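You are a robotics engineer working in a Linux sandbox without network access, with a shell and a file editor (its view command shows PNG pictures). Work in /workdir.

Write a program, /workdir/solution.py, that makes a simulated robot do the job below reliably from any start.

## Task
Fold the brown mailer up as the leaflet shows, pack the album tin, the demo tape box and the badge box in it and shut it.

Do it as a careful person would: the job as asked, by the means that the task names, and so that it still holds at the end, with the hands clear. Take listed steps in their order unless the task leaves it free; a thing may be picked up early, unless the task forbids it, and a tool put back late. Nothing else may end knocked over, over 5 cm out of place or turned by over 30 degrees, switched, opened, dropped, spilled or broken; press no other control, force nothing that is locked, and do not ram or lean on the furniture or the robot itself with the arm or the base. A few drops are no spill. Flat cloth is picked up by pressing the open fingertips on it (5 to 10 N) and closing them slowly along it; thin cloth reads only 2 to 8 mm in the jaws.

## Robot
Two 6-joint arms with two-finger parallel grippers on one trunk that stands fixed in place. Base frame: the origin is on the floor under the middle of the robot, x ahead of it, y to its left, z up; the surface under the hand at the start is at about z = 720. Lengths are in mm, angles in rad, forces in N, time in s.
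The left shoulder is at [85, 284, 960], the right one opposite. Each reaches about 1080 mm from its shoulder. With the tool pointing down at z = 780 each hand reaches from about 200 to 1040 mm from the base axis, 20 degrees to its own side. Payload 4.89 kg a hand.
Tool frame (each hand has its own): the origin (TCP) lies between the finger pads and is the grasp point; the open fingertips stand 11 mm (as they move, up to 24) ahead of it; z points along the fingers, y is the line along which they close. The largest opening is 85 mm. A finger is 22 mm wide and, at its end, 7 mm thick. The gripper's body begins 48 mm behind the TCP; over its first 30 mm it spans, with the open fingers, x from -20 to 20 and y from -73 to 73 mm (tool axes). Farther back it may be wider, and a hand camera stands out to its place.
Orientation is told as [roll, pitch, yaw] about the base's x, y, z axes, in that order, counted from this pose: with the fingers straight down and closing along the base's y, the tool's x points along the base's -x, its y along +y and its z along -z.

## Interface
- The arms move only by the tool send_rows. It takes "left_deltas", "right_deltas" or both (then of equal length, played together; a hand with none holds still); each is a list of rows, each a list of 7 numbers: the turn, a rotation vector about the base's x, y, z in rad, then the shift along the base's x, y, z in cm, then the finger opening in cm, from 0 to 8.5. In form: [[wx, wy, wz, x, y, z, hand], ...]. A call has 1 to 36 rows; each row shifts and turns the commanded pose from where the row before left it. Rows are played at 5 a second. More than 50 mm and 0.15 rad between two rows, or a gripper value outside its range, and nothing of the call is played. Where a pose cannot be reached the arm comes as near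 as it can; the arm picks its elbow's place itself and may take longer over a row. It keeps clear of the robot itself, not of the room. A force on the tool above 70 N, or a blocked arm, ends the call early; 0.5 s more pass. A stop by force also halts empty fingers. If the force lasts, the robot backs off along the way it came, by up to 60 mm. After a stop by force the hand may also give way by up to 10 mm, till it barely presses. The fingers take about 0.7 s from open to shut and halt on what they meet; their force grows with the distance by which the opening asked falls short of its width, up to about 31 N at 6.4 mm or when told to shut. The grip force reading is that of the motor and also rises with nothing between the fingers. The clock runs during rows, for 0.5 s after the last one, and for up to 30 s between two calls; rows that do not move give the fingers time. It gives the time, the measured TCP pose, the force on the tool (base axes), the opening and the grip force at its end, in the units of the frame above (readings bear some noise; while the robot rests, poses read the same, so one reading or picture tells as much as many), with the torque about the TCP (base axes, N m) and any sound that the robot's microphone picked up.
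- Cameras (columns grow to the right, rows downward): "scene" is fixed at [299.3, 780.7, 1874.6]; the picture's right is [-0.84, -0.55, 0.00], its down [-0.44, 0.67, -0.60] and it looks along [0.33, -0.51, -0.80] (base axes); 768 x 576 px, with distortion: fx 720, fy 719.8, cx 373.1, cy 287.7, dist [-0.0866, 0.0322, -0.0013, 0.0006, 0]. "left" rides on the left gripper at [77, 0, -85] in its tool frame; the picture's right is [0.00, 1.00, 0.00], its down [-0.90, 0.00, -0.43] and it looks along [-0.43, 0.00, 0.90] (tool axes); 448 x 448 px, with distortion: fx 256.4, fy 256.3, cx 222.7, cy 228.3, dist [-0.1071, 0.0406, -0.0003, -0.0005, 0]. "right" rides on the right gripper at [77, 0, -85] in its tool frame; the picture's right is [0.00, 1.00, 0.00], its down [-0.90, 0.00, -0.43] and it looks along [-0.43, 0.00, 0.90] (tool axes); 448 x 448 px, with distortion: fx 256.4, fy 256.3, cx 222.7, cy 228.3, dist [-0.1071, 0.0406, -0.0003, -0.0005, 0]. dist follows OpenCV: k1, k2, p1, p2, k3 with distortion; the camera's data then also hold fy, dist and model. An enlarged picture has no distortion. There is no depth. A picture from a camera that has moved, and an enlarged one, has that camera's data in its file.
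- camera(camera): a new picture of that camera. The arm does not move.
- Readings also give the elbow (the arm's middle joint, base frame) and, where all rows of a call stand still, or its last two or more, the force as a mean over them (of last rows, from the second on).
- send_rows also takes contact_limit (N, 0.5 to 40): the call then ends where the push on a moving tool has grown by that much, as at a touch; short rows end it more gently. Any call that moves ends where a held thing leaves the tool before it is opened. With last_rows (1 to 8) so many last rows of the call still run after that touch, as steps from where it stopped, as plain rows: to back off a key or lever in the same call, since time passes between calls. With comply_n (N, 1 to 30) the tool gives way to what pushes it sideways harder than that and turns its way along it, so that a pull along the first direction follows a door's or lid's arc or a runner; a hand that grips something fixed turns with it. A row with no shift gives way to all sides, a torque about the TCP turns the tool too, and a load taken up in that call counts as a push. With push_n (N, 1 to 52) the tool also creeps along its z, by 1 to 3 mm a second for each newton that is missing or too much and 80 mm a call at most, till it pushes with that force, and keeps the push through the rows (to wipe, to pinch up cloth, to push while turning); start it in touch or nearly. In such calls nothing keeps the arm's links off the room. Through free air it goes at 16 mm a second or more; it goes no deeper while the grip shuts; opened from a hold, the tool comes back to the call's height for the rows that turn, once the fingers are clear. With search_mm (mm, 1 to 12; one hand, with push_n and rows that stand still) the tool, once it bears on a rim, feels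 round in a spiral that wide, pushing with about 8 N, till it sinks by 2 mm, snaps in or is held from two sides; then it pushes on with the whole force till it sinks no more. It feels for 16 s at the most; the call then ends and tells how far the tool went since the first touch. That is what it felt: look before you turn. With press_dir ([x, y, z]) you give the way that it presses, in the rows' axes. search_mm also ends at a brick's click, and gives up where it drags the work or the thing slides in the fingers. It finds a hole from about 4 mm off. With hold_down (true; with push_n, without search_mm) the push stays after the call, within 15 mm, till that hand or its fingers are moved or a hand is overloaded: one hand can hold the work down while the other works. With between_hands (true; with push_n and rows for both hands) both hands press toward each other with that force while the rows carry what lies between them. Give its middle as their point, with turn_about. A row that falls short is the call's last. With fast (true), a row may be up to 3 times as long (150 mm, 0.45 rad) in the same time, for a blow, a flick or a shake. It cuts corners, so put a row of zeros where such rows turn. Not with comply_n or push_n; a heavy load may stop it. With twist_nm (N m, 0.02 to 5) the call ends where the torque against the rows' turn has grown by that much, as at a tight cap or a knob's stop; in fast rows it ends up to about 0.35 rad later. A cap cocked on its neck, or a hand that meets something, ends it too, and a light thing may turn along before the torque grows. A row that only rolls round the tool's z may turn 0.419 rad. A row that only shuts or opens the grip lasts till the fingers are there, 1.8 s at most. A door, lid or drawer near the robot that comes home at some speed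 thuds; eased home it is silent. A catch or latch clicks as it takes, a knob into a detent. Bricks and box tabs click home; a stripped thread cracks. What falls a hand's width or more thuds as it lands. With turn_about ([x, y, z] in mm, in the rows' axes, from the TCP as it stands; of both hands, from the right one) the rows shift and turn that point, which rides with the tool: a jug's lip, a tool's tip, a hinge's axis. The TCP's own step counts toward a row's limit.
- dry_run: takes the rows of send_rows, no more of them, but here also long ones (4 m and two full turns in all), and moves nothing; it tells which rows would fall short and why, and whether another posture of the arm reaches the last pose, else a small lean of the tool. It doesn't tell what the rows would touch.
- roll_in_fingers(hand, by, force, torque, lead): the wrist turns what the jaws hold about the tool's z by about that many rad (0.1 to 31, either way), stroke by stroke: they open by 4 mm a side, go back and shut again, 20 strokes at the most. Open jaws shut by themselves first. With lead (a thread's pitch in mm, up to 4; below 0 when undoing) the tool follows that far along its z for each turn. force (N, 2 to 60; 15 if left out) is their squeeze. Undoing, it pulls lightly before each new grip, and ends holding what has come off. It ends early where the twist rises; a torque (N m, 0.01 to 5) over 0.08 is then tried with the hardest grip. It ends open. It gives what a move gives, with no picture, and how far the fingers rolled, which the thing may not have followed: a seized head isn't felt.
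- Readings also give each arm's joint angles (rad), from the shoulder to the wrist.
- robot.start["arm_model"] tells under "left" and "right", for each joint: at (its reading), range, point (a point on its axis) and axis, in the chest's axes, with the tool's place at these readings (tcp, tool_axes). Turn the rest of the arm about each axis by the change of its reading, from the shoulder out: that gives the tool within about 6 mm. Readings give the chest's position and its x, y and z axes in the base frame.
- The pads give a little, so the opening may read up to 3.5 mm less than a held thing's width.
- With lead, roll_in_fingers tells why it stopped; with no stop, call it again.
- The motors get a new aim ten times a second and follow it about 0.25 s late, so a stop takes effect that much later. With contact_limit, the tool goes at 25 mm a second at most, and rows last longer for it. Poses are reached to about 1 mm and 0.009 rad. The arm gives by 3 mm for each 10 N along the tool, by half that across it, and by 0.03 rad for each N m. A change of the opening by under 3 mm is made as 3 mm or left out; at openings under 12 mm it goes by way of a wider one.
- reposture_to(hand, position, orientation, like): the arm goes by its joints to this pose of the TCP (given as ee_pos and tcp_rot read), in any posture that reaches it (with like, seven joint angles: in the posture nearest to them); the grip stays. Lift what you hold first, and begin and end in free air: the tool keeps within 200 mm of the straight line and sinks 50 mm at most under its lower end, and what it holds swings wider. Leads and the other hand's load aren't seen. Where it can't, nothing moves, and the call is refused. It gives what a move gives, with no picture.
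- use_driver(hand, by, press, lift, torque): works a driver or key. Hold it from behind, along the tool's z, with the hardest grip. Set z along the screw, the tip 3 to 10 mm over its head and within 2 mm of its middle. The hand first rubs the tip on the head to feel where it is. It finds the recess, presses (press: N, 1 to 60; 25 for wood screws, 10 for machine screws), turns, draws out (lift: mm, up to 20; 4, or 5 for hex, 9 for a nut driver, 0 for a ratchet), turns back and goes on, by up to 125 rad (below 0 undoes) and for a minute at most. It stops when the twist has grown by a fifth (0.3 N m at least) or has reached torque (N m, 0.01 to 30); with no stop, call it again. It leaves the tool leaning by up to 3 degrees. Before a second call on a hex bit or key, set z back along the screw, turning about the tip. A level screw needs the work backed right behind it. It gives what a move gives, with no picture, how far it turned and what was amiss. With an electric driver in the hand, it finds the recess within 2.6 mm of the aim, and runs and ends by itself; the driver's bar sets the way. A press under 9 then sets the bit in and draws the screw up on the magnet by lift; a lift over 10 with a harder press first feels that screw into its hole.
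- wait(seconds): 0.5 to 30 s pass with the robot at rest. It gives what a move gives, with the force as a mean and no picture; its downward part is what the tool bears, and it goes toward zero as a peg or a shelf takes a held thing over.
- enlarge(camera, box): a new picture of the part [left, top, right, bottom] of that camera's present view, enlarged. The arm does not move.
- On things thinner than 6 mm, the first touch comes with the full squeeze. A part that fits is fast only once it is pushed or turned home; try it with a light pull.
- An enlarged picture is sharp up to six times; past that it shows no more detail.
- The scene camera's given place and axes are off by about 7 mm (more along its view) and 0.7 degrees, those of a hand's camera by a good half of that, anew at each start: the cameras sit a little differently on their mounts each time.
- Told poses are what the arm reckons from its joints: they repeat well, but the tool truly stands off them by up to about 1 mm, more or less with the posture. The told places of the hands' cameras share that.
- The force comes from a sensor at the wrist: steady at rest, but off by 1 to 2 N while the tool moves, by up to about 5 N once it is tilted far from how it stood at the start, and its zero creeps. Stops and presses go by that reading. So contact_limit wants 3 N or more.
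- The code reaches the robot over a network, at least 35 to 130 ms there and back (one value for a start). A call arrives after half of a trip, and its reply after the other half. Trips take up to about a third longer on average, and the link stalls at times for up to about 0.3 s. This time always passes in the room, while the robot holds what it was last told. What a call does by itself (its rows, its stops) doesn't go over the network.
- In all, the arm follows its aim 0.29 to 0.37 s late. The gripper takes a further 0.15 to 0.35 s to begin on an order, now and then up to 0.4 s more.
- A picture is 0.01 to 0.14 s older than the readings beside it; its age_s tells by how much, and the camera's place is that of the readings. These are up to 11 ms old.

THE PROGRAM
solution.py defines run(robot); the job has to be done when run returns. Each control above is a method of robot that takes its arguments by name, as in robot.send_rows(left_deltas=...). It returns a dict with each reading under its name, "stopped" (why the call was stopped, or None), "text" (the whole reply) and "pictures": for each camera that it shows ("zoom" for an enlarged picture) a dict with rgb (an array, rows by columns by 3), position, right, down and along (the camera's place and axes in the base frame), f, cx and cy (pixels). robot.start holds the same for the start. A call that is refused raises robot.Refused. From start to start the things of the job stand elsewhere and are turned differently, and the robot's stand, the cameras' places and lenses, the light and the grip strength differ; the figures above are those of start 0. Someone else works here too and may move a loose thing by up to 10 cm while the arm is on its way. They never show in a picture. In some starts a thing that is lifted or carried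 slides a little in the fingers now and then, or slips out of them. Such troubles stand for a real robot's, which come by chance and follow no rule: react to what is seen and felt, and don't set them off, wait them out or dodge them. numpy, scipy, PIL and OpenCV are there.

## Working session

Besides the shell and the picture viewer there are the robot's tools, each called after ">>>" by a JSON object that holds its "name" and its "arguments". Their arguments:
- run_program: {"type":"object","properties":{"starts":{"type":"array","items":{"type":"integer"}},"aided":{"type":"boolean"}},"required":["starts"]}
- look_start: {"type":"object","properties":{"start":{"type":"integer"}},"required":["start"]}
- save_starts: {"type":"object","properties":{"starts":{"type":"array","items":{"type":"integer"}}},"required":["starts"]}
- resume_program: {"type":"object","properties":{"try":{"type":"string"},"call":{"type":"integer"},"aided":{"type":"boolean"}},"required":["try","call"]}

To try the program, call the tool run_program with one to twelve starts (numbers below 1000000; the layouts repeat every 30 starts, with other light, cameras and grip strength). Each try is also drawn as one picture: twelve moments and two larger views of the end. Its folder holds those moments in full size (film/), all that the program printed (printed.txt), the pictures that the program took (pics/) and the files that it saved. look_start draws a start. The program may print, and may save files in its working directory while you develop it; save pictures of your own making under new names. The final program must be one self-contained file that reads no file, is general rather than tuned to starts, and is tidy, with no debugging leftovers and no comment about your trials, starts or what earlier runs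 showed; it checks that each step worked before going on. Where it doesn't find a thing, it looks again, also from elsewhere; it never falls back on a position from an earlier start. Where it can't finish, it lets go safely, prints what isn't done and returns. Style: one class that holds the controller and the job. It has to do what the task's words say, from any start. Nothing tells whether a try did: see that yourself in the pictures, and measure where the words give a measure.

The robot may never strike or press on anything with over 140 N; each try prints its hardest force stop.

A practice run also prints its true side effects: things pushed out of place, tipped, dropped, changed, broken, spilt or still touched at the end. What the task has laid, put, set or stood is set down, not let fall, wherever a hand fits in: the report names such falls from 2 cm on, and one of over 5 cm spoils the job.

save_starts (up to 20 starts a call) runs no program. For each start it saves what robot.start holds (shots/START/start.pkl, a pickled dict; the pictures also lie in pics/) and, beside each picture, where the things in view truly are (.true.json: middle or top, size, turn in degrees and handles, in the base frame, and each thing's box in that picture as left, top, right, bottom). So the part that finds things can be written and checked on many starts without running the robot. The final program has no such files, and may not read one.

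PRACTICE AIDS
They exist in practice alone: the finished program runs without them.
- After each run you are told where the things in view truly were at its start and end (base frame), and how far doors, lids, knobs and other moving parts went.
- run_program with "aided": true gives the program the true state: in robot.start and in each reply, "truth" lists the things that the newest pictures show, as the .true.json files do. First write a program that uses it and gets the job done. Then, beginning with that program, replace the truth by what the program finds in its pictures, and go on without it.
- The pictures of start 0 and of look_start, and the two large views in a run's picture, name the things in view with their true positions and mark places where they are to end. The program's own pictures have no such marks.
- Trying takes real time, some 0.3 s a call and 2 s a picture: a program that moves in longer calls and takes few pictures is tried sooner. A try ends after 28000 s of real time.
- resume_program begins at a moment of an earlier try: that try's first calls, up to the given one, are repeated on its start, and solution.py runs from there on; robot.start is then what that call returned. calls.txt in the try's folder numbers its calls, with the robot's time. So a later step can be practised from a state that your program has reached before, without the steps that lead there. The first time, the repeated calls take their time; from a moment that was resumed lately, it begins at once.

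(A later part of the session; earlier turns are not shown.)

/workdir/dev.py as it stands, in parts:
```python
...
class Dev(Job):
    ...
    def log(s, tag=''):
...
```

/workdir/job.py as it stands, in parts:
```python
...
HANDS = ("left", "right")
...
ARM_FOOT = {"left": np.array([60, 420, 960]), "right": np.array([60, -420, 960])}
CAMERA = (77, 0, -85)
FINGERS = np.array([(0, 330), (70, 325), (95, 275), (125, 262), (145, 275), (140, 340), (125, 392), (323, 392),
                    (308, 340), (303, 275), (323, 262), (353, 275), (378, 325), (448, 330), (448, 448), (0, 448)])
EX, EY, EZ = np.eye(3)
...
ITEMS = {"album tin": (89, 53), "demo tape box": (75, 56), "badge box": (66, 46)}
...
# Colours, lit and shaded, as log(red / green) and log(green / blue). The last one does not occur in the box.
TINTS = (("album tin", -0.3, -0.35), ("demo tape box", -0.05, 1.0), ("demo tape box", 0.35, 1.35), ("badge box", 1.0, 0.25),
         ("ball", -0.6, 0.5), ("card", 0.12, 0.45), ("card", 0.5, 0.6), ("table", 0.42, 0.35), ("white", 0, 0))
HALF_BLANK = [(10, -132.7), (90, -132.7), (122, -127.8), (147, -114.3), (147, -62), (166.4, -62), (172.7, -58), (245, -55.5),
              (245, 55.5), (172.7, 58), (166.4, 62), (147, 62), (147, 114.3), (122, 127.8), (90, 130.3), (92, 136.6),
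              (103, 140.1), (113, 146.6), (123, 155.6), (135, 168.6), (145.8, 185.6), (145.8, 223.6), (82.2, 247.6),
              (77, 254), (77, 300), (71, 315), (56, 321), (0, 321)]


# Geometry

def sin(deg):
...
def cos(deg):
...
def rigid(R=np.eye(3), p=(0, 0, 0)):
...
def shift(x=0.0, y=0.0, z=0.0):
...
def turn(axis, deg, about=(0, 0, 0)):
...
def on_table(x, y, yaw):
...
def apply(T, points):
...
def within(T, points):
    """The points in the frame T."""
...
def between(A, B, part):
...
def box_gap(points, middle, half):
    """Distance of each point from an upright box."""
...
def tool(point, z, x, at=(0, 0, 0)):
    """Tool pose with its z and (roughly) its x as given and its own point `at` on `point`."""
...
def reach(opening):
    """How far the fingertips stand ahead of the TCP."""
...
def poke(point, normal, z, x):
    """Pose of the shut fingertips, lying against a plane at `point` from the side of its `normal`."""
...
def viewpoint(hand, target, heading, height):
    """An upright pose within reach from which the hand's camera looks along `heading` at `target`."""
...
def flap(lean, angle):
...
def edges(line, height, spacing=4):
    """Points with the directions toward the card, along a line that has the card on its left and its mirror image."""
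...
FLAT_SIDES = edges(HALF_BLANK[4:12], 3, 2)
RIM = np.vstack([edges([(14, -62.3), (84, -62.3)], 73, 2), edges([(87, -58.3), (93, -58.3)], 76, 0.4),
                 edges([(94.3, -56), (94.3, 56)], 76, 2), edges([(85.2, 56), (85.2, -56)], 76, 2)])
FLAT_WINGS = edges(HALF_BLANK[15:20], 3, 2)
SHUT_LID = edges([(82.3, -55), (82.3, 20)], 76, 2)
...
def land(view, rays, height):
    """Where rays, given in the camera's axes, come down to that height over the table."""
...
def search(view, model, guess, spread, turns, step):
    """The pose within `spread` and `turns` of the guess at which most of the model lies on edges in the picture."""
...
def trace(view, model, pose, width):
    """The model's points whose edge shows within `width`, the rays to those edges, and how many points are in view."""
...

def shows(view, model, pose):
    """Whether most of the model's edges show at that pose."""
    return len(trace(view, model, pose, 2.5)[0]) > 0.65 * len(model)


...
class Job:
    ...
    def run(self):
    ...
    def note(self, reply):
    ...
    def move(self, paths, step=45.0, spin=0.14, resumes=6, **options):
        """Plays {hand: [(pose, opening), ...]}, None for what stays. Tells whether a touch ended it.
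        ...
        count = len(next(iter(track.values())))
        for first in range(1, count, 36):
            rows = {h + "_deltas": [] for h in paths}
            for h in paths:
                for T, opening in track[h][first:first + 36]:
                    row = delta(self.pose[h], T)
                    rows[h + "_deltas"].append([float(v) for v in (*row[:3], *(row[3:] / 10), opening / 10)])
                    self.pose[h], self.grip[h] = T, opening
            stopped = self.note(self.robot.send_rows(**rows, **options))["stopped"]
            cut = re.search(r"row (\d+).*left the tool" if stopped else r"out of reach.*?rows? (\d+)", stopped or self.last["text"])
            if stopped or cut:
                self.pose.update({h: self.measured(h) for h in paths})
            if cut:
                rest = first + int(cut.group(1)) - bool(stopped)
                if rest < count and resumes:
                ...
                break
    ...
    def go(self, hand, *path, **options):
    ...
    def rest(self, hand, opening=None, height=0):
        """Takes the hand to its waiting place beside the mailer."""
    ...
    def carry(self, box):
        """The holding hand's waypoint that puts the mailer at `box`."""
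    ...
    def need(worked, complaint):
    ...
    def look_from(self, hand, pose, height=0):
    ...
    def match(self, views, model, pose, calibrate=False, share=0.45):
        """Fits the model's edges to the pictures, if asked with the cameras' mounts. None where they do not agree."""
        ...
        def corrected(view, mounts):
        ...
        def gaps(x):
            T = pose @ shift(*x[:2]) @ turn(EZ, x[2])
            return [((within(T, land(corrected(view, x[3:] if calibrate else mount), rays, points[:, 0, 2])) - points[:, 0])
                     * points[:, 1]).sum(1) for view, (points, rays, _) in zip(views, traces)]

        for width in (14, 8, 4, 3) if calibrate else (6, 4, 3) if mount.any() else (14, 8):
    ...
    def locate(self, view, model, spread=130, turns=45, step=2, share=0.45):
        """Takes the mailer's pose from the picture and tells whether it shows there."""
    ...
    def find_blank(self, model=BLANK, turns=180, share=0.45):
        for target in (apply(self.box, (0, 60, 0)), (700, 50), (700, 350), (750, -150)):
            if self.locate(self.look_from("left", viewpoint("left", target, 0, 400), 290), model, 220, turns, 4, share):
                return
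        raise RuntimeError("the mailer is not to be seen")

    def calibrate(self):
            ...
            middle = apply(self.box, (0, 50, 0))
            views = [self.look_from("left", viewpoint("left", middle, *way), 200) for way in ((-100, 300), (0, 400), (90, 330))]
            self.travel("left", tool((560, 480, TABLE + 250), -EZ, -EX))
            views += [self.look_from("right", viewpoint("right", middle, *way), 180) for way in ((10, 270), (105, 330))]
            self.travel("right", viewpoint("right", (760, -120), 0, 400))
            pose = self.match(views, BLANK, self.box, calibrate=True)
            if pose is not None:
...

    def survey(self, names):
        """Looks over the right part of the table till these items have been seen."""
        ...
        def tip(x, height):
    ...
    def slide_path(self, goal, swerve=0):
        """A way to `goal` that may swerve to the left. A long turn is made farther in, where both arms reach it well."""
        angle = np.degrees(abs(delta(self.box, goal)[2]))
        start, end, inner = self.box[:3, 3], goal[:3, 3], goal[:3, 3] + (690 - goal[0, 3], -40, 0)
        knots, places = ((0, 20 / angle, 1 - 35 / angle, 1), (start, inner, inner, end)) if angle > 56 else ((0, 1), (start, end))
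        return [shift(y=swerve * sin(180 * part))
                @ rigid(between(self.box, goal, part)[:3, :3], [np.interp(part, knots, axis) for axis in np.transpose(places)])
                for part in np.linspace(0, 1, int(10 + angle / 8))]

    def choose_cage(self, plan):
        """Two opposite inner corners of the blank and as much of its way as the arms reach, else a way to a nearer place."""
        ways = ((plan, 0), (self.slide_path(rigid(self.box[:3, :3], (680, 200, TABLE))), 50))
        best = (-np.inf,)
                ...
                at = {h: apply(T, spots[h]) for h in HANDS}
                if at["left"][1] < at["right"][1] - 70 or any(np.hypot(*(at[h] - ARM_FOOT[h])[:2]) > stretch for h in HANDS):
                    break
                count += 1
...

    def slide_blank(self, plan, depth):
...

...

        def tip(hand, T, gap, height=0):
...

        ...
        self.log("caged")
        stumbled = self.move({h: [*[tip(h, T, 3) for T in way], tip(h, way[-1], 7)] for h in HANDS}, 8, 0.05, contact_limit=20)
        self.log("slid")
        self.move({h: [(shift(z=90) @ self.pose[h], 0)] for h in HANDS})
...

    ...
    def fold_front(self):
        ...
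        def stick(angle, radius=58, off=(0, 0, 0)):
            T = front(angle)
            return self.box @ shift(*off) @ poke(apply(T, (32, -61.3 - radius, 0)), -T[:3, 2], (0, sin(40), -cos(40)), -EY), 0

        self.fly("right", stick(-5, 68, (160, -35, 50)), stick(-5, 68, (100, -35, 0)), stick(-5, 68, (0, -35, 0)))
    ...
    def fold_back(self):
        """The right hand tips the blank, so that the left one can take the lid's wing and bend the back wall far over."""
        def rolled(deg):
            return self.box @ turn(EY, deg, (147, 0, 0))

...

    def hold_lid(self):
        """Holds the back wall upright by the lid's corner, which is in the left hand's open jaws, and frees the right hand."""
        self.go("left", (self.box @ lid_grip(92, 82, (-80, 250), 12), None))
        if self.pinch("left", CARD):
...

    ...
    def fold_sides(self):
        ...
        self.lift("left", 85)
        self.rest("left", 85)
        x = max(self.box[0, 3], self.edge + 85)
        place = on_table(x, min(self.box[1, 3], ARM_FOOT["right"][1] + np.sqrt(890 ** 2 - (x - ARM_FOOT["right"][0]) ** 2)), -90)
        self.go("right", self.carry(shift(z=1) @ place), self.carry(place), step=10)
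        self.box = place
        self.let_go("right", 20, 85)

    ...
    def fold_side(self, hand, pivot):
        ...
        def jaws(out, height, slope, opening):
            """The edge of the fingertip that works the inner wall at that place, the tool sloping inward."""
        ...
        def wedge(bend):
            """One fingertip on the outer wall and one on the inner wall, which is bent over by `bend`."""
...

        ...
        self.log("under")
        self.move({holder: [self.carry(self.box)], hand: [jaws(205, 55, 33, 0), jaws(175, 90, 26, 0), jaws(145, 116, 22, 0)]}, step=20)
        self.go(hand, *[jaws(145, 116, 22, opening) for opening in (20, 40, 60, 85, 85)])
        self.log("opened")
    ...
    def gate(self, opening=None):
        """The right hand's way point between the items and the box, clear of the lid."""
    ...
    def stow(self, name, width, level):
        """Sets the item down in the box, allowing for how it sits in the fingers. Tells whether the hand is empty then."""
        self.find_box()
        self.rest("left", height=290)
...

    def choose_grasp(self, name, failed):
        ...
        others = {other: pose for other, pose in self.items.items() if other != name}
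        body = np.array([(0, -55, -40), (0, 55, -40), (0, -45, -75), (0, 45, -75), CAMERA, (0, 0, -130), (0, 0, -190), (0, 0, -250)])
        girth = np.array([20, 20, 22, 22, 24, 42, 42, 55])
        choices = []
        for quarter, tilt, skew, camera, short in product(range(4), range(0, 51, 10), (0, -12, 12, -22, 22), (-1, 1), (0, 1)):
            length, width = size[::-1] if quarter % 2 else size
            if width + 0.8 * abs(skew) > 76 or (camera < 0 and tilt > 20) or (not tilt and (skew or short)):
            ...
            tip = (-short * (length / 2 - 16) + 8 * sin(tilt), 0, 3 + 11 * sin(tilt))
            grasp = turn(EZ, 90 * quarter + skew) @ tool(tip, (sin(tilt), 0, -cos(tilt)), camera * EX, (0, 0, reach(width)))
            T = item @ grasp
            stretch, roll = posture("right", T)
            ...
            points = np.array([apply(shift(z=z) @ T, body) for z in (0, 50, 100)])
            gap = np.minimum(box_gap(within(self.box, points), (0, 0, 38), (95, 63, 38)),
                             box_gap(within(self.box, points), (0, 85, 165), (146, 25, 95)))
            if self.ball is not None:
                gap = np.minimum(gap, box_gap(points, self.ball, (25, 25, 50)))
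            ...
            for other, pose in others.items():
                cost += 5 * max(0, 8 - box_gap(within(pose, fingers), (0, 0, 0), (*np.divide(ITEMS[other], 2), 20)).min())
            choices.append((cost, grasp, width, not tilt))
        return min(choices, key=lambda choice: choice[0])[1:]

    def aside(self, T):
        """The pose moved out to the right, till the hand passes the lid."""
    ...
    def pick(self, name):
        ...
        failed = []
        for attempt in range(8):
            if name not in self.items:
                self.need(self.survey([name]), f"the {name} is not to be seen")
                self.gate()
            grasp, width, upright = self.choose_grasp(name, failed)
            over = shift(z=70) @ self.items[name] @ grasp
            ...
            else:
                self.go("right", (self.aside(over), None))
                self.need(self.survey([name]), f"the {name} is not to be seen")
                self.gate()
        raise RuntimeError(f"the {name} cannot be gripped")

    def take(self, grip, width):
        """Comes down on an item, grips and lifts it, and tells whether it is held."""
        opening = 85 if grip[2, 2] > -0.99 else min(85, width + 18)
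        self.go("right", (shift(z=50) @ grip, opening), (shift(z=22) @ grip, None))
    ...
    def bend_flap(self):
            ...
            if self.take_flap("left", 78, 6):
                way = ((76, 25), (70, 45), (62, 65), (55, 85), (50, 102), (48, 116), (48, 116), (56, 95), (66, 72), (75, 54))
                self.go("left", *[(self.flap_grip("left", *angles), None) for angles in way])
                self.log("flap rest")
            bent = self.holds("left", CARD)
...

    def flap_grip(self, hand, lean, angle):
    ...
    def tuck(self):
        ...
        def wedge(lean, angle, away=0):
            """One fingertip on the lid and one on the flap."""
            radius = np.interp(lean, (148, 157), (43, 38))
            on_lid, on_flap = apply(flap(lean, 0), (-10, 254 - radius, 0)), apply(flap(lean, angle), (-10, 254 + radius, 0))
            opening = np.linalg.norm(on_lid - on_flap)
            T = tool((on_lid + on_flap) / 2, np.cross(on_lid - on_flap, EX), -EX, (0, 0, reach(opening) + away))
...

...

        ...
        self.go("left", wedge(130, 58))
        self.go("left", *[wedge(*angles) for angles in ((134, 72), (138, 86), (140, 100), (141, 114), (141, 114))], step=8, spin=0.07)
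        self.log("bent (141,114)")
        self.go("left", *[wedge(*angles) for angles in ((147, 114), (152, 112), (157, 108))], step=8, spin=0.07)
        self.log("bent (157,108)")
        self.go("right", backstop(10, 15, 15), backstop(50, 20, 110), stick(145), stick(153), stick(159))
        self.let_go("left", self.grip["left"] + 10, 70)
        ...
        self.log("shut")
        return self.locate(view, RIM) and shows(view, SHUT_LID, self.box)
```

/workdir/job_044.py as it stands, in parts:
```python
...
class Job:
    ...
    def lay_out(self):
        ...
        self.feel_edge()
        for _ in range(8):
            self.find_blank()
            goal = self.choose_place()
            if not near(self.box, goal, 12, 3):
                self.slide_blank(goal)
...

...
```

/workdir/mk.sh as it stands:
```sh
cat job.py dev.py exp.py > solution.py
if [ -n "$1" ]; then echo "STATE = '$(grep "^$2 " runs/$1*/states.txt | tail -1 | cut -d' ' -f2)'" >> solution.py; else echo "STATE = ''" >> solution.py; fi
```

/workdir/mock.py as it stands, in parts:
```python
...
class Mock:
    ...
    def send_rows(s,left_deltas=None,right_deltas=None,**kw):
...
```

```bash
cd /workdir && cat > tidy.py <<'E'
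s = open('job.py').read()
def rep(a, b):
    global s
    assert s.count(a) == 1, (s.count(a), a)
    s = s.replace(a, b)
rep('''TINTS = (("album tin", -0.3, -0.35), ("demo tape box", -0.05, 1.0), ("demo tape box", 0.35, 1.35), ("badge box", 1.0, 0.25),
         ("ball", -0.6, 0.5), ("card", 0.12, 0.45), ("card", 0.5, 0.6), ("table", 0.42, 0.35), ("white", 0, 0))
HALF_BLANK = [(10, -132.7), (90, -132.7), (122, -127.8), (147, -114.3), (147, -62), (166.4, -62), (172.7, -58), (245, -55.5),
              (245, 55.5), (172.7, 58), (166.4, 62), (147, 62), (147, 114.3), (122, 127.8), (90, 130.3), (92, 136.6),
              (103, 140.1), (113, 146.6), (123, 155.6), (135, 168.6), (145.8, 185.6), (145.8, 223.6), (82.2, 247.6),
              (77, 254), (77, 300), (71, 315), (56, 321), (0, 321)]
''', '''TINTS = (("album tin", -0.3, -0.35), ("demo tape box", -0.05, 1.0), ("demo tape box", 0.35, 1.35),
         ("badge box", 1.0, 0.25), ("ball", -0.6, 0.5), ("card", 0.12, 0.45), ("card", 0.5, 0.6),
         ("table", 0.42, 0.35), ("white", 0, 0))
# The right half of the flat blank's outline, from the front wall to the tuck flap.
HALF_BLANK = [(10, -132.7), (90, -132.7), (122, -127.8), (147, -114.3), (147, -62), (166.4, -62), (172.7, -58),
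              (245, -55.5), (245, 55.5), (172.7, 58), (166.4, 62), (147, 62), (147, 114.3), (122, 127.8), (90, 130.3),
              (92, 136.6), (103, 140.1), (113, 146.6), (123, 155.6), (135, 168.6), (145.8, 185.6), (145.8, 223.6),
              (82.2, 247.6), (77, 254), (77, 300), (71, 315), (56, 321), (0, 321)]
''')
rep('''CAMERA = (77, 0, -85)
FINGERS''', '''CAMERA = (77, 0, -85)
# Where the open fingers show in a hand camera's picture.
FINGERS''')
rep('''RIM = np.vstack([edges([(14, -62.3), (84, -62.3)], 73, 2), edges([(87, -58.3), (93, -58.3)], 76, 0.4),
''', '''FRONT_RIM = edges([(14, -62.3), (84, -62.3)], 73, 2)
RIM = np.vstack([FRONT_RIM, edges([(87, -58.3), (93, -58.3)], 76, 0.4),
''')
rep('''def shows(view, model, pose):
    """Whether most of the model's edges show at that pose."""
    return len(trace(view, model, pose, 2.5)[0]) > 0.65 * len(model)
''', '''def shows(view, model, pose, share=0.65):
    """Whether that share of the model's edges shows at that pose."""
    return len(trace(view, model, pose, 2.5)[0]) > share * len(model)
''')
rep('''            stopped = self.note(self.robot.send_rows(**rows, **options))["stopped"]
            cut = re.search(r"row (\\d+).*left the tool" if stopped else r"out of reach.*?rows? (\\d+)", stopped or self.last["text"])
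''', '''            stopped = self.note(self.robot.send_rows(**rows, **options))["stopped"]
            harmless = r"row (\\d+).*left the tool" if stopped else r"out of reach.*?rows? (\\d+)"
            cut = re.search(harmless, stopped or self.last["text"])
''')
rep('''            return [((within(T, land(corrected(view, x[3:] if calibrate else mount), rays, points[:, 0, 2])) - points[:, 0])
                     * points[:, 1]).sum(1) for view, (points, rays, _) in zip(views, traces)]
''', '''            fitted = [corrected(view, x[3:] if calibrate else mount) for view in views]
            return [((within(T, land(view, rays, points[:, 0, 2])) - points[:, 0]) * points[:, 1]).sum(1)
                    for view, (points, rays, _) in zip(fitted, traces)]
''')
rep('''            if self.locate(self.look_from("left", viewpoint("left", target, 0, 400), 290), model, 220, turns, 4, share):
''', '''            view = self.look_from("left", viewpoint("left", target, 0, 400), 290)
            if self.locate(view, model, 220, turns, 4, share):
''')
rep('''            views = [self.look_from("left", viewpoint("left", middle, *way), 200) for way in ((-100, 300), (0, 400), (90, 330))]
''', '''            views = [self.look_from("left", viewpoint("left", middle, *way), 200)
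                     for way in ((-100, 300), (0, 400), (90, 330))]
''')
rep('''            views += [self.look_from("right", viewpoint("right", middle, *way), 180) for way in ((10, 270), (105, 330))]
''', '''            views += [self.look_from("right", viewpoint("right", middle, *way), 180)
                      for way in ((10, 270), (105, 330))]
''')
rep('''        """A way to `goal` that may swerve to the left. A long turn is made farther in, where both arms reach it well."""
''', '''        """A way to `goal` that may swerve to the left. A long turn is made farther in, where both arms reach well."""
''')
rep('''        knots, places = ((0, 20 / angle, 1 - 35 / angle, 1), (start, inner, inner, end)) if angle > 56 else ((0, 1), (start, end))
        return [shift(y=swerve * sin(180 * part))
                @ rigid(between(self.box, goal, part)[:3, :3], [np.interp(part, knots, axis) for axis in np.transpose(places)])
                for part in np.linspace(0, 1, int(10 + angle / 8))]
''', '''        knots = {0: start, 20 / angle: inner, 1 - 35 / angle: inner, 1: end} if angle > 56 else {0: start, 1: end}
        way = []
        for part in np.linspace(0, 1, int(10 + angle / 8)):
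            place = [np.interp(part, list(knots), axis) for axis in zip(*knots.values())]
            way.append(shift(y=swerve * sin(180 * part)) @ rigid(between(self.box, goal, part)[:3, :3], place))
        return way
''')
rep('''        """Two opposite inner corners of the blank and as much of its way as the arms reach, else a way to a nearer place."""
''', '''        """Two opposite inner corners of the blank and as much of its way as the arms reach, else a way inward."""
''')
rep('''                if at["left"][1] < at["right"][1] - 70 or any(np.hypot(*(at[h] - ARM_FOOT[h])[:2]) > stretch for h in HANDS):
''', '''                crossed = at["left"][1] < at["right"][1] - 70
                if crossed or any(np.hypot(*(at[h] - ARM_FOOT[h])[:2]) > stretch for h in HANDS):
''')
rep('''        stumbled = self.move({h: [*[tip(h, T, 3) for T in way], tip(h, way[-1], 7)] for h in HANDS}, 8, 0.05, contact_limit=20)
''', '''        paths = {h: [*[tip(h, T, 3) for T in way], tip(h, way[-1], 7)] for h in HANDS}
        stumbled = self.move(paths, step=8, spin=0.05, contact_limit=20)
''')
rep('''            return self.box @ shift(*off) @ poke(apply(T, (32, -61.3 - radius, 0)), -T[:3, 2], (0, sin(40), -cos(40)), -EY), 0
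''', '''            point = apply(T, (32, -61.3 - radius, 0))
            return self.box @ shift(*off) @ poke(point, -T[:3, 2], (0, sin(40), -cos(40)), -EY), 0
''')
rep('''        """The right hand tips the blank, so that the left one can take the lid's wing and bend the back wall far over."""
''', '''        """The right hand tips the blank, so that the left one can take the lid's wing and bend the back wall over."""
''')
rep('''        """Holds the back wall upright by the lid's corner, which is in the left hand's open jaws, and frees the right hand."""
''', '''        """Holds the back wall up by the lid's corner, which is in the left hand's jaws, and frees the right hand."""
''')
rep('''        place = on_table(x, min(self.box[1, 3], ARM_FOOT["right"][1] + np.sqrt(890 ** 2 - (x - ARM_FOOT["right"][0]) ** 2)), -90)
''', '''        leftmost = ARM_FOOT["right"][1] + np.sqrt(890 ** 2 - (x - ARM_FOOT["right"][0]) ** 2)
        place = on_table(x, min(self.box[1, 3], leftmost), -90)
''')
rep('''        self.rest("left", 85)
        x = max(''', '''        self.rest("left", 85)
        self.park()

    def park(self):
        """Brings the box wholly on to the table, within the right hand's reach, and lets it go."""
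        x = max(''')
rep('''        self.move({holder: [self.carry(self.box)], hand: [jaws(205, 55, 33, 0), jaws(175, 90, 26, 0), jaws(145, 116, 22, 0)]}, step=20)
''', '''        rising = [jaws(205, 55, 33, 0), jaws(175, 90, 26, 0), jaws(145, 116, 22, 0)]
        self.move({holder: [self.carry(self.box)], hand: rising}, step=20)
''')
rep('''        """Sets the item down in the box, allowing for how it sits in the fingers. Tells whether the hand is empty then."""
''', '''        """Sets the item down in the box, allowing for how it sits in the fingers. Tells whether the hand is empty."""
''')
rep('''        body = np.array([(0, -55, -40), (0, 55, -40), (0, -45, -75), (0, 45, -75), CAMERA, (0, 0, -130), (0, 0, -190), (0, 0, -250)])
''', '''        body = np.array([(0, -55, -40), (0, 55, -40), (0, -45, -75), (0, 45, -75), CAMERA,
                         (0, 0, -130), (0, 0, -190), (0, 0, -250)])
''')
rep('''        for quarter, tilt, skew, camera, short in product(range(4), range(0, 51, 10), (0, -12, 12, -22, 22), (-1, 1), (0, 1)):
''', '''        ways = product(range(4), range(0, 51, 10), (0, -12, 12, -22, 22), (-1, 1), (0, 1))
        for quarter, tilt, skew, camera, short in ways:
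''')
rep('''            grasp = turn(EZ, 90 * quarter + skew) @ tool(tip, (sin(tilt), 0, -cos(tilt)), camera * EX, (0, 0, reach(width)))
''', '''            z = (sin(tilt), 0, -cos(tilt))
            grasp = turn(EZ, 90 * quarter + skew) @ tool(tip, z, camera * EX, (0, 0, reach(width)))
''')
rep('''            gap = np.minimum(box_gap(within(self.box, points), (0, 0, 38), (95, 63, 38)),
                             box_gap(within(self.box, points), (0, 85, 165), (146, 25, 95)))
''', '''            gap = np.minimum(box_gap(within(self.box, points), (0, 0, 38), (95, 63, 38)),
                             box_gap(within(self.box, points), (0, 85, 165), (146, 25, 95)))
''')
rep('''                cost += 5 * max(0, 8 - box_gap(within(pose, fingers), (0, 0, 0), (*np.divide(ITEMS[other], 2), 20)).min())
''', '''                room = box_gap(within(pose, fingers), (0, 0, 0), (*np.divide(ITEMS[other], 2), 20)).min()
                cost += 5 * max(0, 8 - room)
''')
rep('''        for attempt in range(8):
            if name not in self.items:
                self.need(self.survey([name]), f"the {name} is not to be seen")
                self.gate()
''', '''        for _ in range(8):
            if name not in self.items:
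                self.seek(name)
''')
rep('''                self.go("right", (self.aside(over), None))
                self.need(self.survey([name]), f"the {name} is not to be seen")
                self.gate()
        raise RuntimeError(f"the {name} cannot be gripped")
''', '''                self.go("right", (self.aside(over), None))
                self.seek(name)
        raise RuntimeError(f"the {name} cannot be gripped")

    def seek(self, name):
        self.need(self.survey([name]), f"the {name} is not to be seen")
        self.gate()
''')
rep('''                way = ((76, 25), (70, 45), (62, 65), (55, 85), (50, 102), (48, 116), (48, 116), (56, 95), (66, 72), (75, 54))
                self.go("left", *[(self.flap_grip("left", *angles), None) for angles in way])
''', '''                over = ((76, 25), (70, 45), (62, 65), (55, 85), (50, 102), (48, 116), (48, 116))
                relaxing = ((56, 95), (66, 72), (75, 54))
                self.go("left", *[(self.flap_grip("left", *angles), None) for angles in (*over, *relaxing)])
''')
rep('''            on_lid, on_flap = apply(flap(lean, 0), (-10, 254 - radius, 0)), apply(flap(lean, angle), (-10, 254 + radius, 0))
''', '''            on_lid = apply(flap(lean, 0), (-10, 254 - radius, 0))
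            on_flap = apply(flap(lean, angle), (-10, 254 + radius, 0))
''')
rep('''        self.go("left", *[wedge(*angles) for angles in ((134, 72), (138, 86), (140, 100), (141, 114), (141, 114))], step=8, spin=0.07)
        self.log("bent (141,114)")
        self.go("left", *[wedge(*angles) for angles in ((147, 114), (152, 112), (157, 108))], step=8, spin=0.07)
        self.log("bent (157,108)")
''', '''        bending = ((134, 72), (138, 86), (140, 100), (141, 114), (141, 114))
        entering = ((147, 114), (152, 112), (157, 108))
        for way in (bending, entering):
            self.go("left", *[wedge(*angles) for angles in way], step=8, spin=0.07)
            self.log(f"bent {way[-1]}")
''')
rep('''        return self.locate(view, RIM) and shows(view, SHUT_LID, self.box)
''', '''        return self.locate(view, RIM) and shows(view, SHUT_LID, self.box) and shows(view, FRONT_RIM, self.box, 0.4)
''')
open('job.py', 'w').write(s)
E
python3 tidy.py && awk 'length>120 {print NR": "length": "$0}' job.py
```

```text
(no output)
```

```bash
cd /workdir && cat > mkfinal.py <<'E'
import re, ast, builtins
s = ''.join(l for l in open('job.py') if not re.match(r'\s*self\.(log|seen_pose|seen_item)\(', l))
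s += '\n\ndef run(robot):\n    Job(robot).run()\n'
open('solution.py', 'w').write(s)
tree = ast.parse(s)
top = {n.name for n in tree.body if isinstance(n, (ast.FunctionDef, ast.ClassDef))} | {t.id for n in tree.body if isinstance(n, ast.Assign) for x in n.targets for t in ast.walk(x) if isinstance(t, ast.Name)}
loads = [n.id for n in ast.walk(tree) if isinstance(n, ast.Name) and isinstance(n.ctx, ast.Load)]
print('unused top', [t for t in top if t not in loads])
cls = [n for n in tree.body if isinstance(n, ast.ClassDef)][0]
meths = {n.name for n in cls.body if isinstance(n, ast.FunctionDef)}
attrs = [(n.attr, type(n.ctx).__name__) for n in ast.walk(cls) if isinstance(n, ast.Attribute) and isinstance(n.value, ast.Name) and n.value.id == 'self']
print('unused methods', [m for m in meths if (m, 'Load') not in attrs])
print('unknown attrs', {a for a, c in attrs if a not in meths and (a, 'Store') not in attrs})
imports = {'re', 'product', 'cv2', 'np', 'least_squares', 'Rotation'}
for f in [n for n in tree.body + cls.body if isinstance(n, ast.FunctionDef)]:
    st = {n.id for n in ast.walk(f) if isinstance(n, ast.Name) and isinstance(n.ctx, ast.Store)} | {a.arg for n in ast.walk(f) if isinstance(n, ast.arguments) for a in n.args + n.kwonlyargs + [x for x in (n.vararg, n.kwarg) if x]} | {n.name for n in ast.walk(f) if isinstance(n, (ast.FunctionDef, ast.ExceptHandler)) and n is not f}
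    ld = {n.id for n in ast.walk(f) if isinstance(n, ast.Name) and isinstance(n.ctx, ast.Load)}
    a = st - ld - {'_', 'self'}; b = ld - st - top - imports - set(dir(builtins))
    if a or b: print(f.name, 'unused', a, 'undefined', b)
print(len(s.splitlines()), 'lines; max', max(map(len, s.splitlines())))
E
sh mk.sh && (for n in 0 4 14 17; do python3 mock.py $n x > tmp/mk$n.txt 2>&1 & done; wait; for n in 0 4 14 17; do tail -3 tmp/mk$n.txt | cut -c1-200; done); python3 mkfinal.py; grep -n "log\|seen_\|open(\|truth" solution.py
```

```text
front        t90 grip=15 
Stopped: <lambda>() takes 3 positional arguments but 4 were given. Not done: shutting the lid.
box [630. 255.] t 511
front        t117 grip=15 
Stopped: <lambda>() takes 3 positional arguments but 4 were given. Not done: shutting the lid.
box [630. 255.] t 520
front        t90 Rz=-16 grip=15 
Stopped: <lambda>() takes 3 positional arguments but 4 were given. Not done: shutting the lid.
box [677. 221.] t 514
front        t91 Rz=-16 grip=15 
Stopped: <lambda>() takes 3 positional arguments but 4 were given. Not done: shutting the lid.
box [677. 221.] t 514
unused top ['run']
unused methods ['run', '__init__']
unknown attrs set()
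1099 lines; max 120
28:# Colours, lit and shaded, as log(red / green) and log(green / blue). The last one does not occur in the box.
217:    top = np.log(sample(view, apply(guess, np.dstack([x, y, np.full(x.shape, model[:, 0, 2].mean())]))))
252:    tint = np.nan_to_num(-np.diff(np.log(cv2.GaussianBlur(view["rgb"], (3, 3), 0))), nan=0.4)
254:    patch = cv2.morphologyEx(np.uint8([t[0] == name for t in tints])[nearest], cv2.MORPH_CLOSE, np.ones((3, 3)))
```

```bash
cd /workdir && grep -n "shows" mock.py; sed -i -E 's/(shows *= *lambda [a-z_]+, *[a-z_]+, *[a-z_]+):/\1,*a:/' mock.py; grep -n "shows" mock.py; sh mk.sh; python3 mock.py 0 x 2>&1 | tail -2 | cut -c1-200; python3 mkfinal.py; cp job.py job_054.py; cp solution.py final_054.py; tail -5 solution.py
```

```text
69:m.shows=lambda v,mo,p:mo is m.SHUT_LID
69:m.shows=lambda v,mo,p,*a:mo is m.SHUT_LID
Stopped: the lid does not stay shut. Not done: shutting the lid.
box [630. 255.] t 568
unused top ['run']
unused methods ['run', '__init__']
unknown attrs set()
1099 lines; max 120
        return self.locate(view, RIM) and shows(view, SHUT_LID, self.box) and shows(view, FRONT_RIM, self.box, 0.4)


def run(robot):
    Job(robot).run()
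```

```bash
cd /workdir && sed -i 's/mo is m.SHUT_LID/mo is m.SHUT_LID or mo is m.FRONT_RIM/' mock.py && sh mk.sh && python3 mock.py 0 x 2>&1 | tail -2 | cut -c1-200; python3 mkfinal.py; cmp solution.py final_054.py && echo same
```

```text
The mailer is folded, packed and shut.
box [630. 255.] t 506
unused top ['run']
unused methods ['__init__', 'run']
unknown attrs set()
1099 lines; max 120
same
```

>>> {"name": "run_program", "arguments": {"starts": [20,21,22,23,24,25,26,27,28,29]}}

```text
start 20: the program ran to its end; ended at 633 s after 267 calls; force stops 0; side effects: none; picture: runs/054_start20/film.png
truly, at the start (base frame, mm): brown mailer middle [711.0, 222.0, 721.0], turned -108.0 degrees; album tin middle [646.0, -124.0, 728.0], turned 121.0 degrees; brown mailer inside top [715.0, 220.0, 723.0], turned -108.0 degrees; demo tape box middle [957.0, -63.0, 728.0], turned 61.0 degrees; badge box middle [794.0, -128.0, 728.0], turned -149.0 degrees; red-dot key middle [678.0, -305.0, 730.0], turned -87.0 degrees; brown mailer right inner wall middle [646.0, 23.0, 721.0], turned to 0.0 degrees (shut 90.0, open 0.0); brown mailer right wall top middle [658.0, 60.0, 721.0], turned to 0.0 degrees (shut 90.0, open 0.0); black-dot key middle [673.0, -370.0, 730.0], turned -92.0 degrees; purple-dot key middle [848.0, -305.0, 730.0], turned -88.0 degrees; brown mailer front wall middle [618.0, 252.0, 721.0], turned to 0.0 degrees (shut 90.0, open 0.0); brown mailer right outer wall middle [671.0, 98.0, 721.0], turned to 0.0 degrees (shut 90.0, open 0.0); trackball ball middle [919.0, -182.0, 744.0], turned 27.0 degrees; brown mailer right back ear middle [766.0, 80.0, 721.0], turned to 0.0 degrees (shut 90.0, open 0.0); brown mailer left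 front ear middle [656.0, 364.0, 721.0], turned to -0.0 degrees (shut 90.0, open 0.0); odds dish middle [919.0, -182.0, 729.0], turned 38.0 degrees
truly, at the end (base frame, mm): brown mailer middle [659.0, 251.0, 721.0], turned -92.0 degrees; brown mailer right wall top middle [657.0, 160.0, 795.0], turned to 86.9 degrees (shut 90.0, open 0.0); brown mailer right front ear middle [623.0, 161.0, 757.0], turned to 89.5 degrees (shut 90.0, open 0.0); brown mailer right outer wall middle [657.0, 157.0, 758.0], turned to 89.6 degrees (shut 90.0, open 0.0); brown mailer right lid wing middle [658.0, 169.0, 766.0], turned to 90.4 degrees (shut 90.0, open 0.0); brown mailer right inner wall middle [657.0, 164.0, 759.0], turned to 92.5 degrees (shut 90.0, open 0.0); brown mailer lid middle [660.0, 251.0, 793.0], turned to 90.1 degrees (shut 90.0, open 0.0); brown mailer left wall top middle [661.0, 341.0, 795.0], turned to 88.5 degrees (shut 90.0, open 0.0); brown mailer back wall middle [720.0, 249.0, 758.0], turned to 90.9 degrees (shut 90.0, open 0.0); brown mailer left lid wing middle [662.0, 332.0, 766.0], turned to 90.4 degrees (shut 90.0, open 0.0); brown mailer left inner wall middle [661.0, 337.0, 759.0], turned to 90.9 degrees (shut 90.0, open 0.0); brown mailer tuck flap middle [600.0, 252.0, 759.0], turned to 89.6 degrees (shut 90.0, open 0.0); brown mailer front wall middle [597.0, 252.0, 758.0], turned to 89.3 degrees (shut 90.0, open 0.0); brown mailer left outer wall middle [662.0, 344.0, 758.0], turned to 89.6 degrees (shut 90.0, open 0.0); red-dot key middle [678.0, -305.0, 730.0], turned -87.0 degrees; trackball ball middle [919.0, -182.0, 744.0], turned 27.0 degrees
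truly, parts that move: brown mailer right inner wall turns from 90 (shut) to 0 (open) degrees: 0 at the start, 0 to 109 on the way, 92.5 at the end; brown mailer right wall top turns from 90 (shut) to 0 (open) degrees: 0 at the start, 0 to 99.3 on the way, 86.9 at the end; brown mailer front wall turns from 90 (shut) to 0 (open) degrees: 0 at the start, 0 to 161.9 on the way, 89.3 at the end; brown mailer right outer wall turns from 90 (shut) to 0 (open) degrees: 0 at the start, -0.9 to 90.3 on the way, 89.6 at the end; brown mailer right back ear turns from 90 (shut) to 0 (open) degrees: 0 at the start, -1.4 to 172 on the way, 89.6 at the end; brown mailer left front ear turns from 90 (shut) to 0 (open) degrees: -0 at the start, -78.8 to 170.1 on the way, 89.5 at the end; brown mailer right front ear turns from 90 (shut) to 0 (open) degrees: -0 at the start, -78.8 to 169.6 on the way, 89.5 at the end; brown mailer left outer wall turns from 90 (shut) to 0 (open) degrees: 0 at the start, 0 to 90.3 on the way, 89.6 at the end
The mailer is folded, packed and shut.

start 21: the program ran to its end; ended at 390 s after 184 calls; force stops 0; side effects: none; picture: runs/054_start21/film.png
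truly, at the start (base frame, mm): brown mailer middle [703.0, 160.0, 721.0], turned -72.0 degrees; album tin middle [677.0, -233.0, 728.0], turned -18.0 degrees; brown mailer inside top [707.0, 161.0, 723.0], turned -72.0 degrees; demo tape box middle [902.0, -95.0, 728.0], turned 141.0 degrees; badge box middle [709.0, -142.0, 728.0], turned -152.0 degrees; brown mailer left inner wall middle [640.0, 359.0, 721.0], turned to 0.0 degrees (shut 90.0, open 0.0); red-dot key middle [678.0, -355.0, 730.0], turned -87.0 degrees; brown mailer left wall top middle [652.0, 321.0, 721.0], turned to 0.0 degrees (shut 90.0, open 0.0); brown mailer left outer wall middle [664.0, 283.0, 721.0], turned to 0.0 degrees (shut 90.0, open 0.0); brown mailer left back ear middle [760.0, 301.0, 721.0], turned to 0.0 degrees (shut 90.0, open 0.0); black-dot key middle [673.0, -420.0, 730.0], turned -92.0 degrees; purple-dot key middle [848.0, -355.0, 730.0], turned -88.0 degrees; brown mailer left front ear middle [575.0, 242.0, 721.0], turned to -0.0 degrees (shut 90.0, open 0.0); yellow-dot key middle [848.0, -420.0, 730.0], turned -93.0 degrees; brown mailer left lid wing middle [855.0, 323.0, 721.0], turned to 0.0 degrees (shut 90.0, open 0.0); sharp key middle [643.0, -500.0, 736.0], turned -87.0 degrees
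truly, at the end (base frame, mm): brown mailer middle [647.0, 248.0, 721.0], turned -90.0 degrees; album tin middle [652.0, 249.0, 731.0], turned -1.0 degrees; brown mailer inside top [651.0, 248.0, 723.0], turned -90.0 degrees; demo tape box middle [733.0, -28.0, 728.0], turned 163.0 degrees; badge box middle [709.0, -142.0, 728.0], turned -152.0 degrees; brown mailer tuck flap middle [740.0, 248.0, 944.0], turned to 0.1 degrees (shut 90.0, open 0.0); brown mailer lid middle [722.0, 248.0, 853.0], turned to -11.5 degrees (shut 90.0, open 0.0); brown mailer left lid wing middle [722.0, 357.0, 853.0], turned to 0.0 degrees (shut 90.0, open 0.0); brown mailer right lid wing middle [722.0, 138.0, 853.0], turned to -1.2 degrees (shut 90.0, open 0.0); brown mailer left wall top middle [648.0, 338.0, 795.0], turned to 88.2 degrees (shut 90.0, open 0.0); brown mailer right wall top middle [647.0, 158.0, 795.0], turned to 88.0 degrees (shut 90.0, open 0.0); trackball ball middle [979.0, -311.0, 744.0], turned 13.0 degrees; brown mailer back wall middle [709.0, 248.0, 758.0], turned to 89.7 degrees (shut 90.0, open 0.0); brown mailer left inner wall middle [648.0, 334.0, 759.0], turned to 91.2 degrees (shut 90.0, open 0.0); brown mailer right inner wall middle [647.0, 162.0, 759.0], turned to 91.5 degrees (shut 90.0, open 0.0); brown mailer right back ear middle [681.0, 158.0, 757.0], turned to 89.6 degrees (shut 90.0, open 0.0)
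truly, parts that move: brown mailer left inner wall turns from 90 (shut) to 0 (open) degrees: 0 at the start, 0 to 109.9 on the way, 91.2 at the end; brown mailer left wall top turns from 90 (shut) to 0 (open) degrees: 0 at the start, 0 to 99.6 on the way, 88.2 at the end; brown mailer left outer wall turns from 90 (shut) to 0 (open) degrees: 0 at the start, 0 to 90.3 on the way, 89.6 at the end; brown mailer left back ear turns from 90 (shut) to 0 (open) degrees: 0 at the start, -1.4 to 171.4 on the way, 89.6 at the end; brown mailer left front ear turns from 90 (shut) to 0 (open) degrees: -0 at the start, -78.8 to 172 on the way, 89.5 at the end; brown mailer left lid wing turns from 90 (shut) to 0 (open) degrees: 0 at the start, -0.3 to 0.5 on the way, 0 at the end; brown mailer back wall turns from 90 (shut) to 0 (open) degrees: -0 at the start, -0.1 to 136.4 on the way, 89.7 at the end; brown mailer front wall turns from 90 (shut) to 0 (open) degrees: 0 at the start, 0 to 161.9 on the way, 89.1 at the end
Stopped: the right arm does not get where it should. Not done: packing, the lid's flap and wings, shutting the lid.
The right hand may not be clear: the right arm does not get where it should.

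start 22: the program ran to its end; ended at 635 s after 269 calls; force stops 0; side effects: none; picture: runs/054_start22/film.png
truly, at the start (base frame, mm): brown mailer middle [787.0, 258.0, 721.0], turned -75.0 degrees; album tin middle [753.0, -90.0, 728.0], turned 17.0 degrees; brown mailer inside top [790.0, 259.0, 723.0], turned -75.0 degrees; demo tape box middle [998.0, 54.0, 728.0], turned 132.0 degrees; badge box middle [878.0, -145.0, 728.0], turned -176.0 degrees; brown mailer left wall top middle [741.0, 421.0, 721.0], turned to 0.0 degrees (shut 90.0, open 0.0); brown mailer left outer wall middle [752.0, 383.0, 721.0], turned to 0.0 degrees (shut 90.0, open 0.0); brown mailer left inner wall middle [731.0, 459.0, 721.0], turned to 0.0 degrees (shut 90.0, open 0.0); brown mailer left front ear middle [662.0, 345.0, 721.0], turned to -0.0 degrees (shut 90.0, open 0.0); brown mailer left back ear middle [849.0, 397.0, 721.0], turned to 0.0 degrees (shut 90.0, open 0.0); brown mailer front wall middle [692.0, 232.0, 721.0], turned to 0.0 degrees (shut 90.0, open 0.0); red-dot key middle [728.0, -255.0, 730.0], turned -87.0 degrees; brown mailer back wall middle [881.0, 284.0, 721.0], turned to -0.0 degrees (shut 90.0, open 0.0); brown mailer left lid wing middle [945.0, 415.0, 721.0], turned to 0.0 degrees (shut 90.0, open 0.0); black-dot key middle [723.0, -320.0, 730.0], turned -92.0 degrees; brown mailer right front ear middle [725.0, 118.0, 721.0], turned to -0.0 degrees (shut 90.0, open 0.0)
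truly, at the end (base frame, mm): brown mailer right wall top middle [695.0, 125.0, 795.0], turned to 86.3 degrees (shut 90.0, open 0.0); brown mailer right front ear middle [661.0, 126.0, 757.0], turned to 89.5 degrees (shut 90.0, open 0.0); brown mailer right outer wall middle [695.0, 122.0, 758.0], turned to 89.6 degrees (shut 90.0, open 0.0); brown mailer right lid wing middle [696.0, 134.0, 767.0], turned to 90.7 degrees (shut 90.0, open 0.0); brown mailer right inner wall middle [695.0, 129.0, 759.0], turned to 93.1 degrees (shut 90.0, open 0.0); brown mailer lid middle [699.0, 215.0, 794.0], turned to 89.6 degrees (shut 90.0, open 0.0); brown mailer left wall top middle [702.0, 305.0, 795.0], turned to 88.7 degrees (shut 90.0, open 0.0); brown mailer back wall middle [759.0, 213.0, 758.0], turned to 90.9 degrees (shut 90.0, open 0.0); brown mailer left lid wing middle [702.0, 297.0, 767.0], turned to 89.9 degrees (shut 90.0, open 0.0); brown mailer tuck flap middle [640.0, 217.0, 760.0], turned to 90.1 degrees (shut 90.0, open 0.0); brown mailer left inner wall middle [702.0, 302.0, 759.0], turned to 90.7 degrees (shut 90.0, open 0.0); brown mailer front wall middle [637.0, 218.0, 758.0], turned to 89.3 degrees (shut 90.0, open 0.0); brown mailer left outer wall middle [702.0, 309.0, 758.0], turned to 89.6 degrees (shut 90.0, open 0.0); red-dot key middle [728.0, -255.0, 730.0], turned -87.0 degrees; black-dot key middle [723.0, -320.0, 730.0], turned -92.0 degrees; purple-dot key middle [898.0, -255.0, 730.0], turned -88.0 degrees
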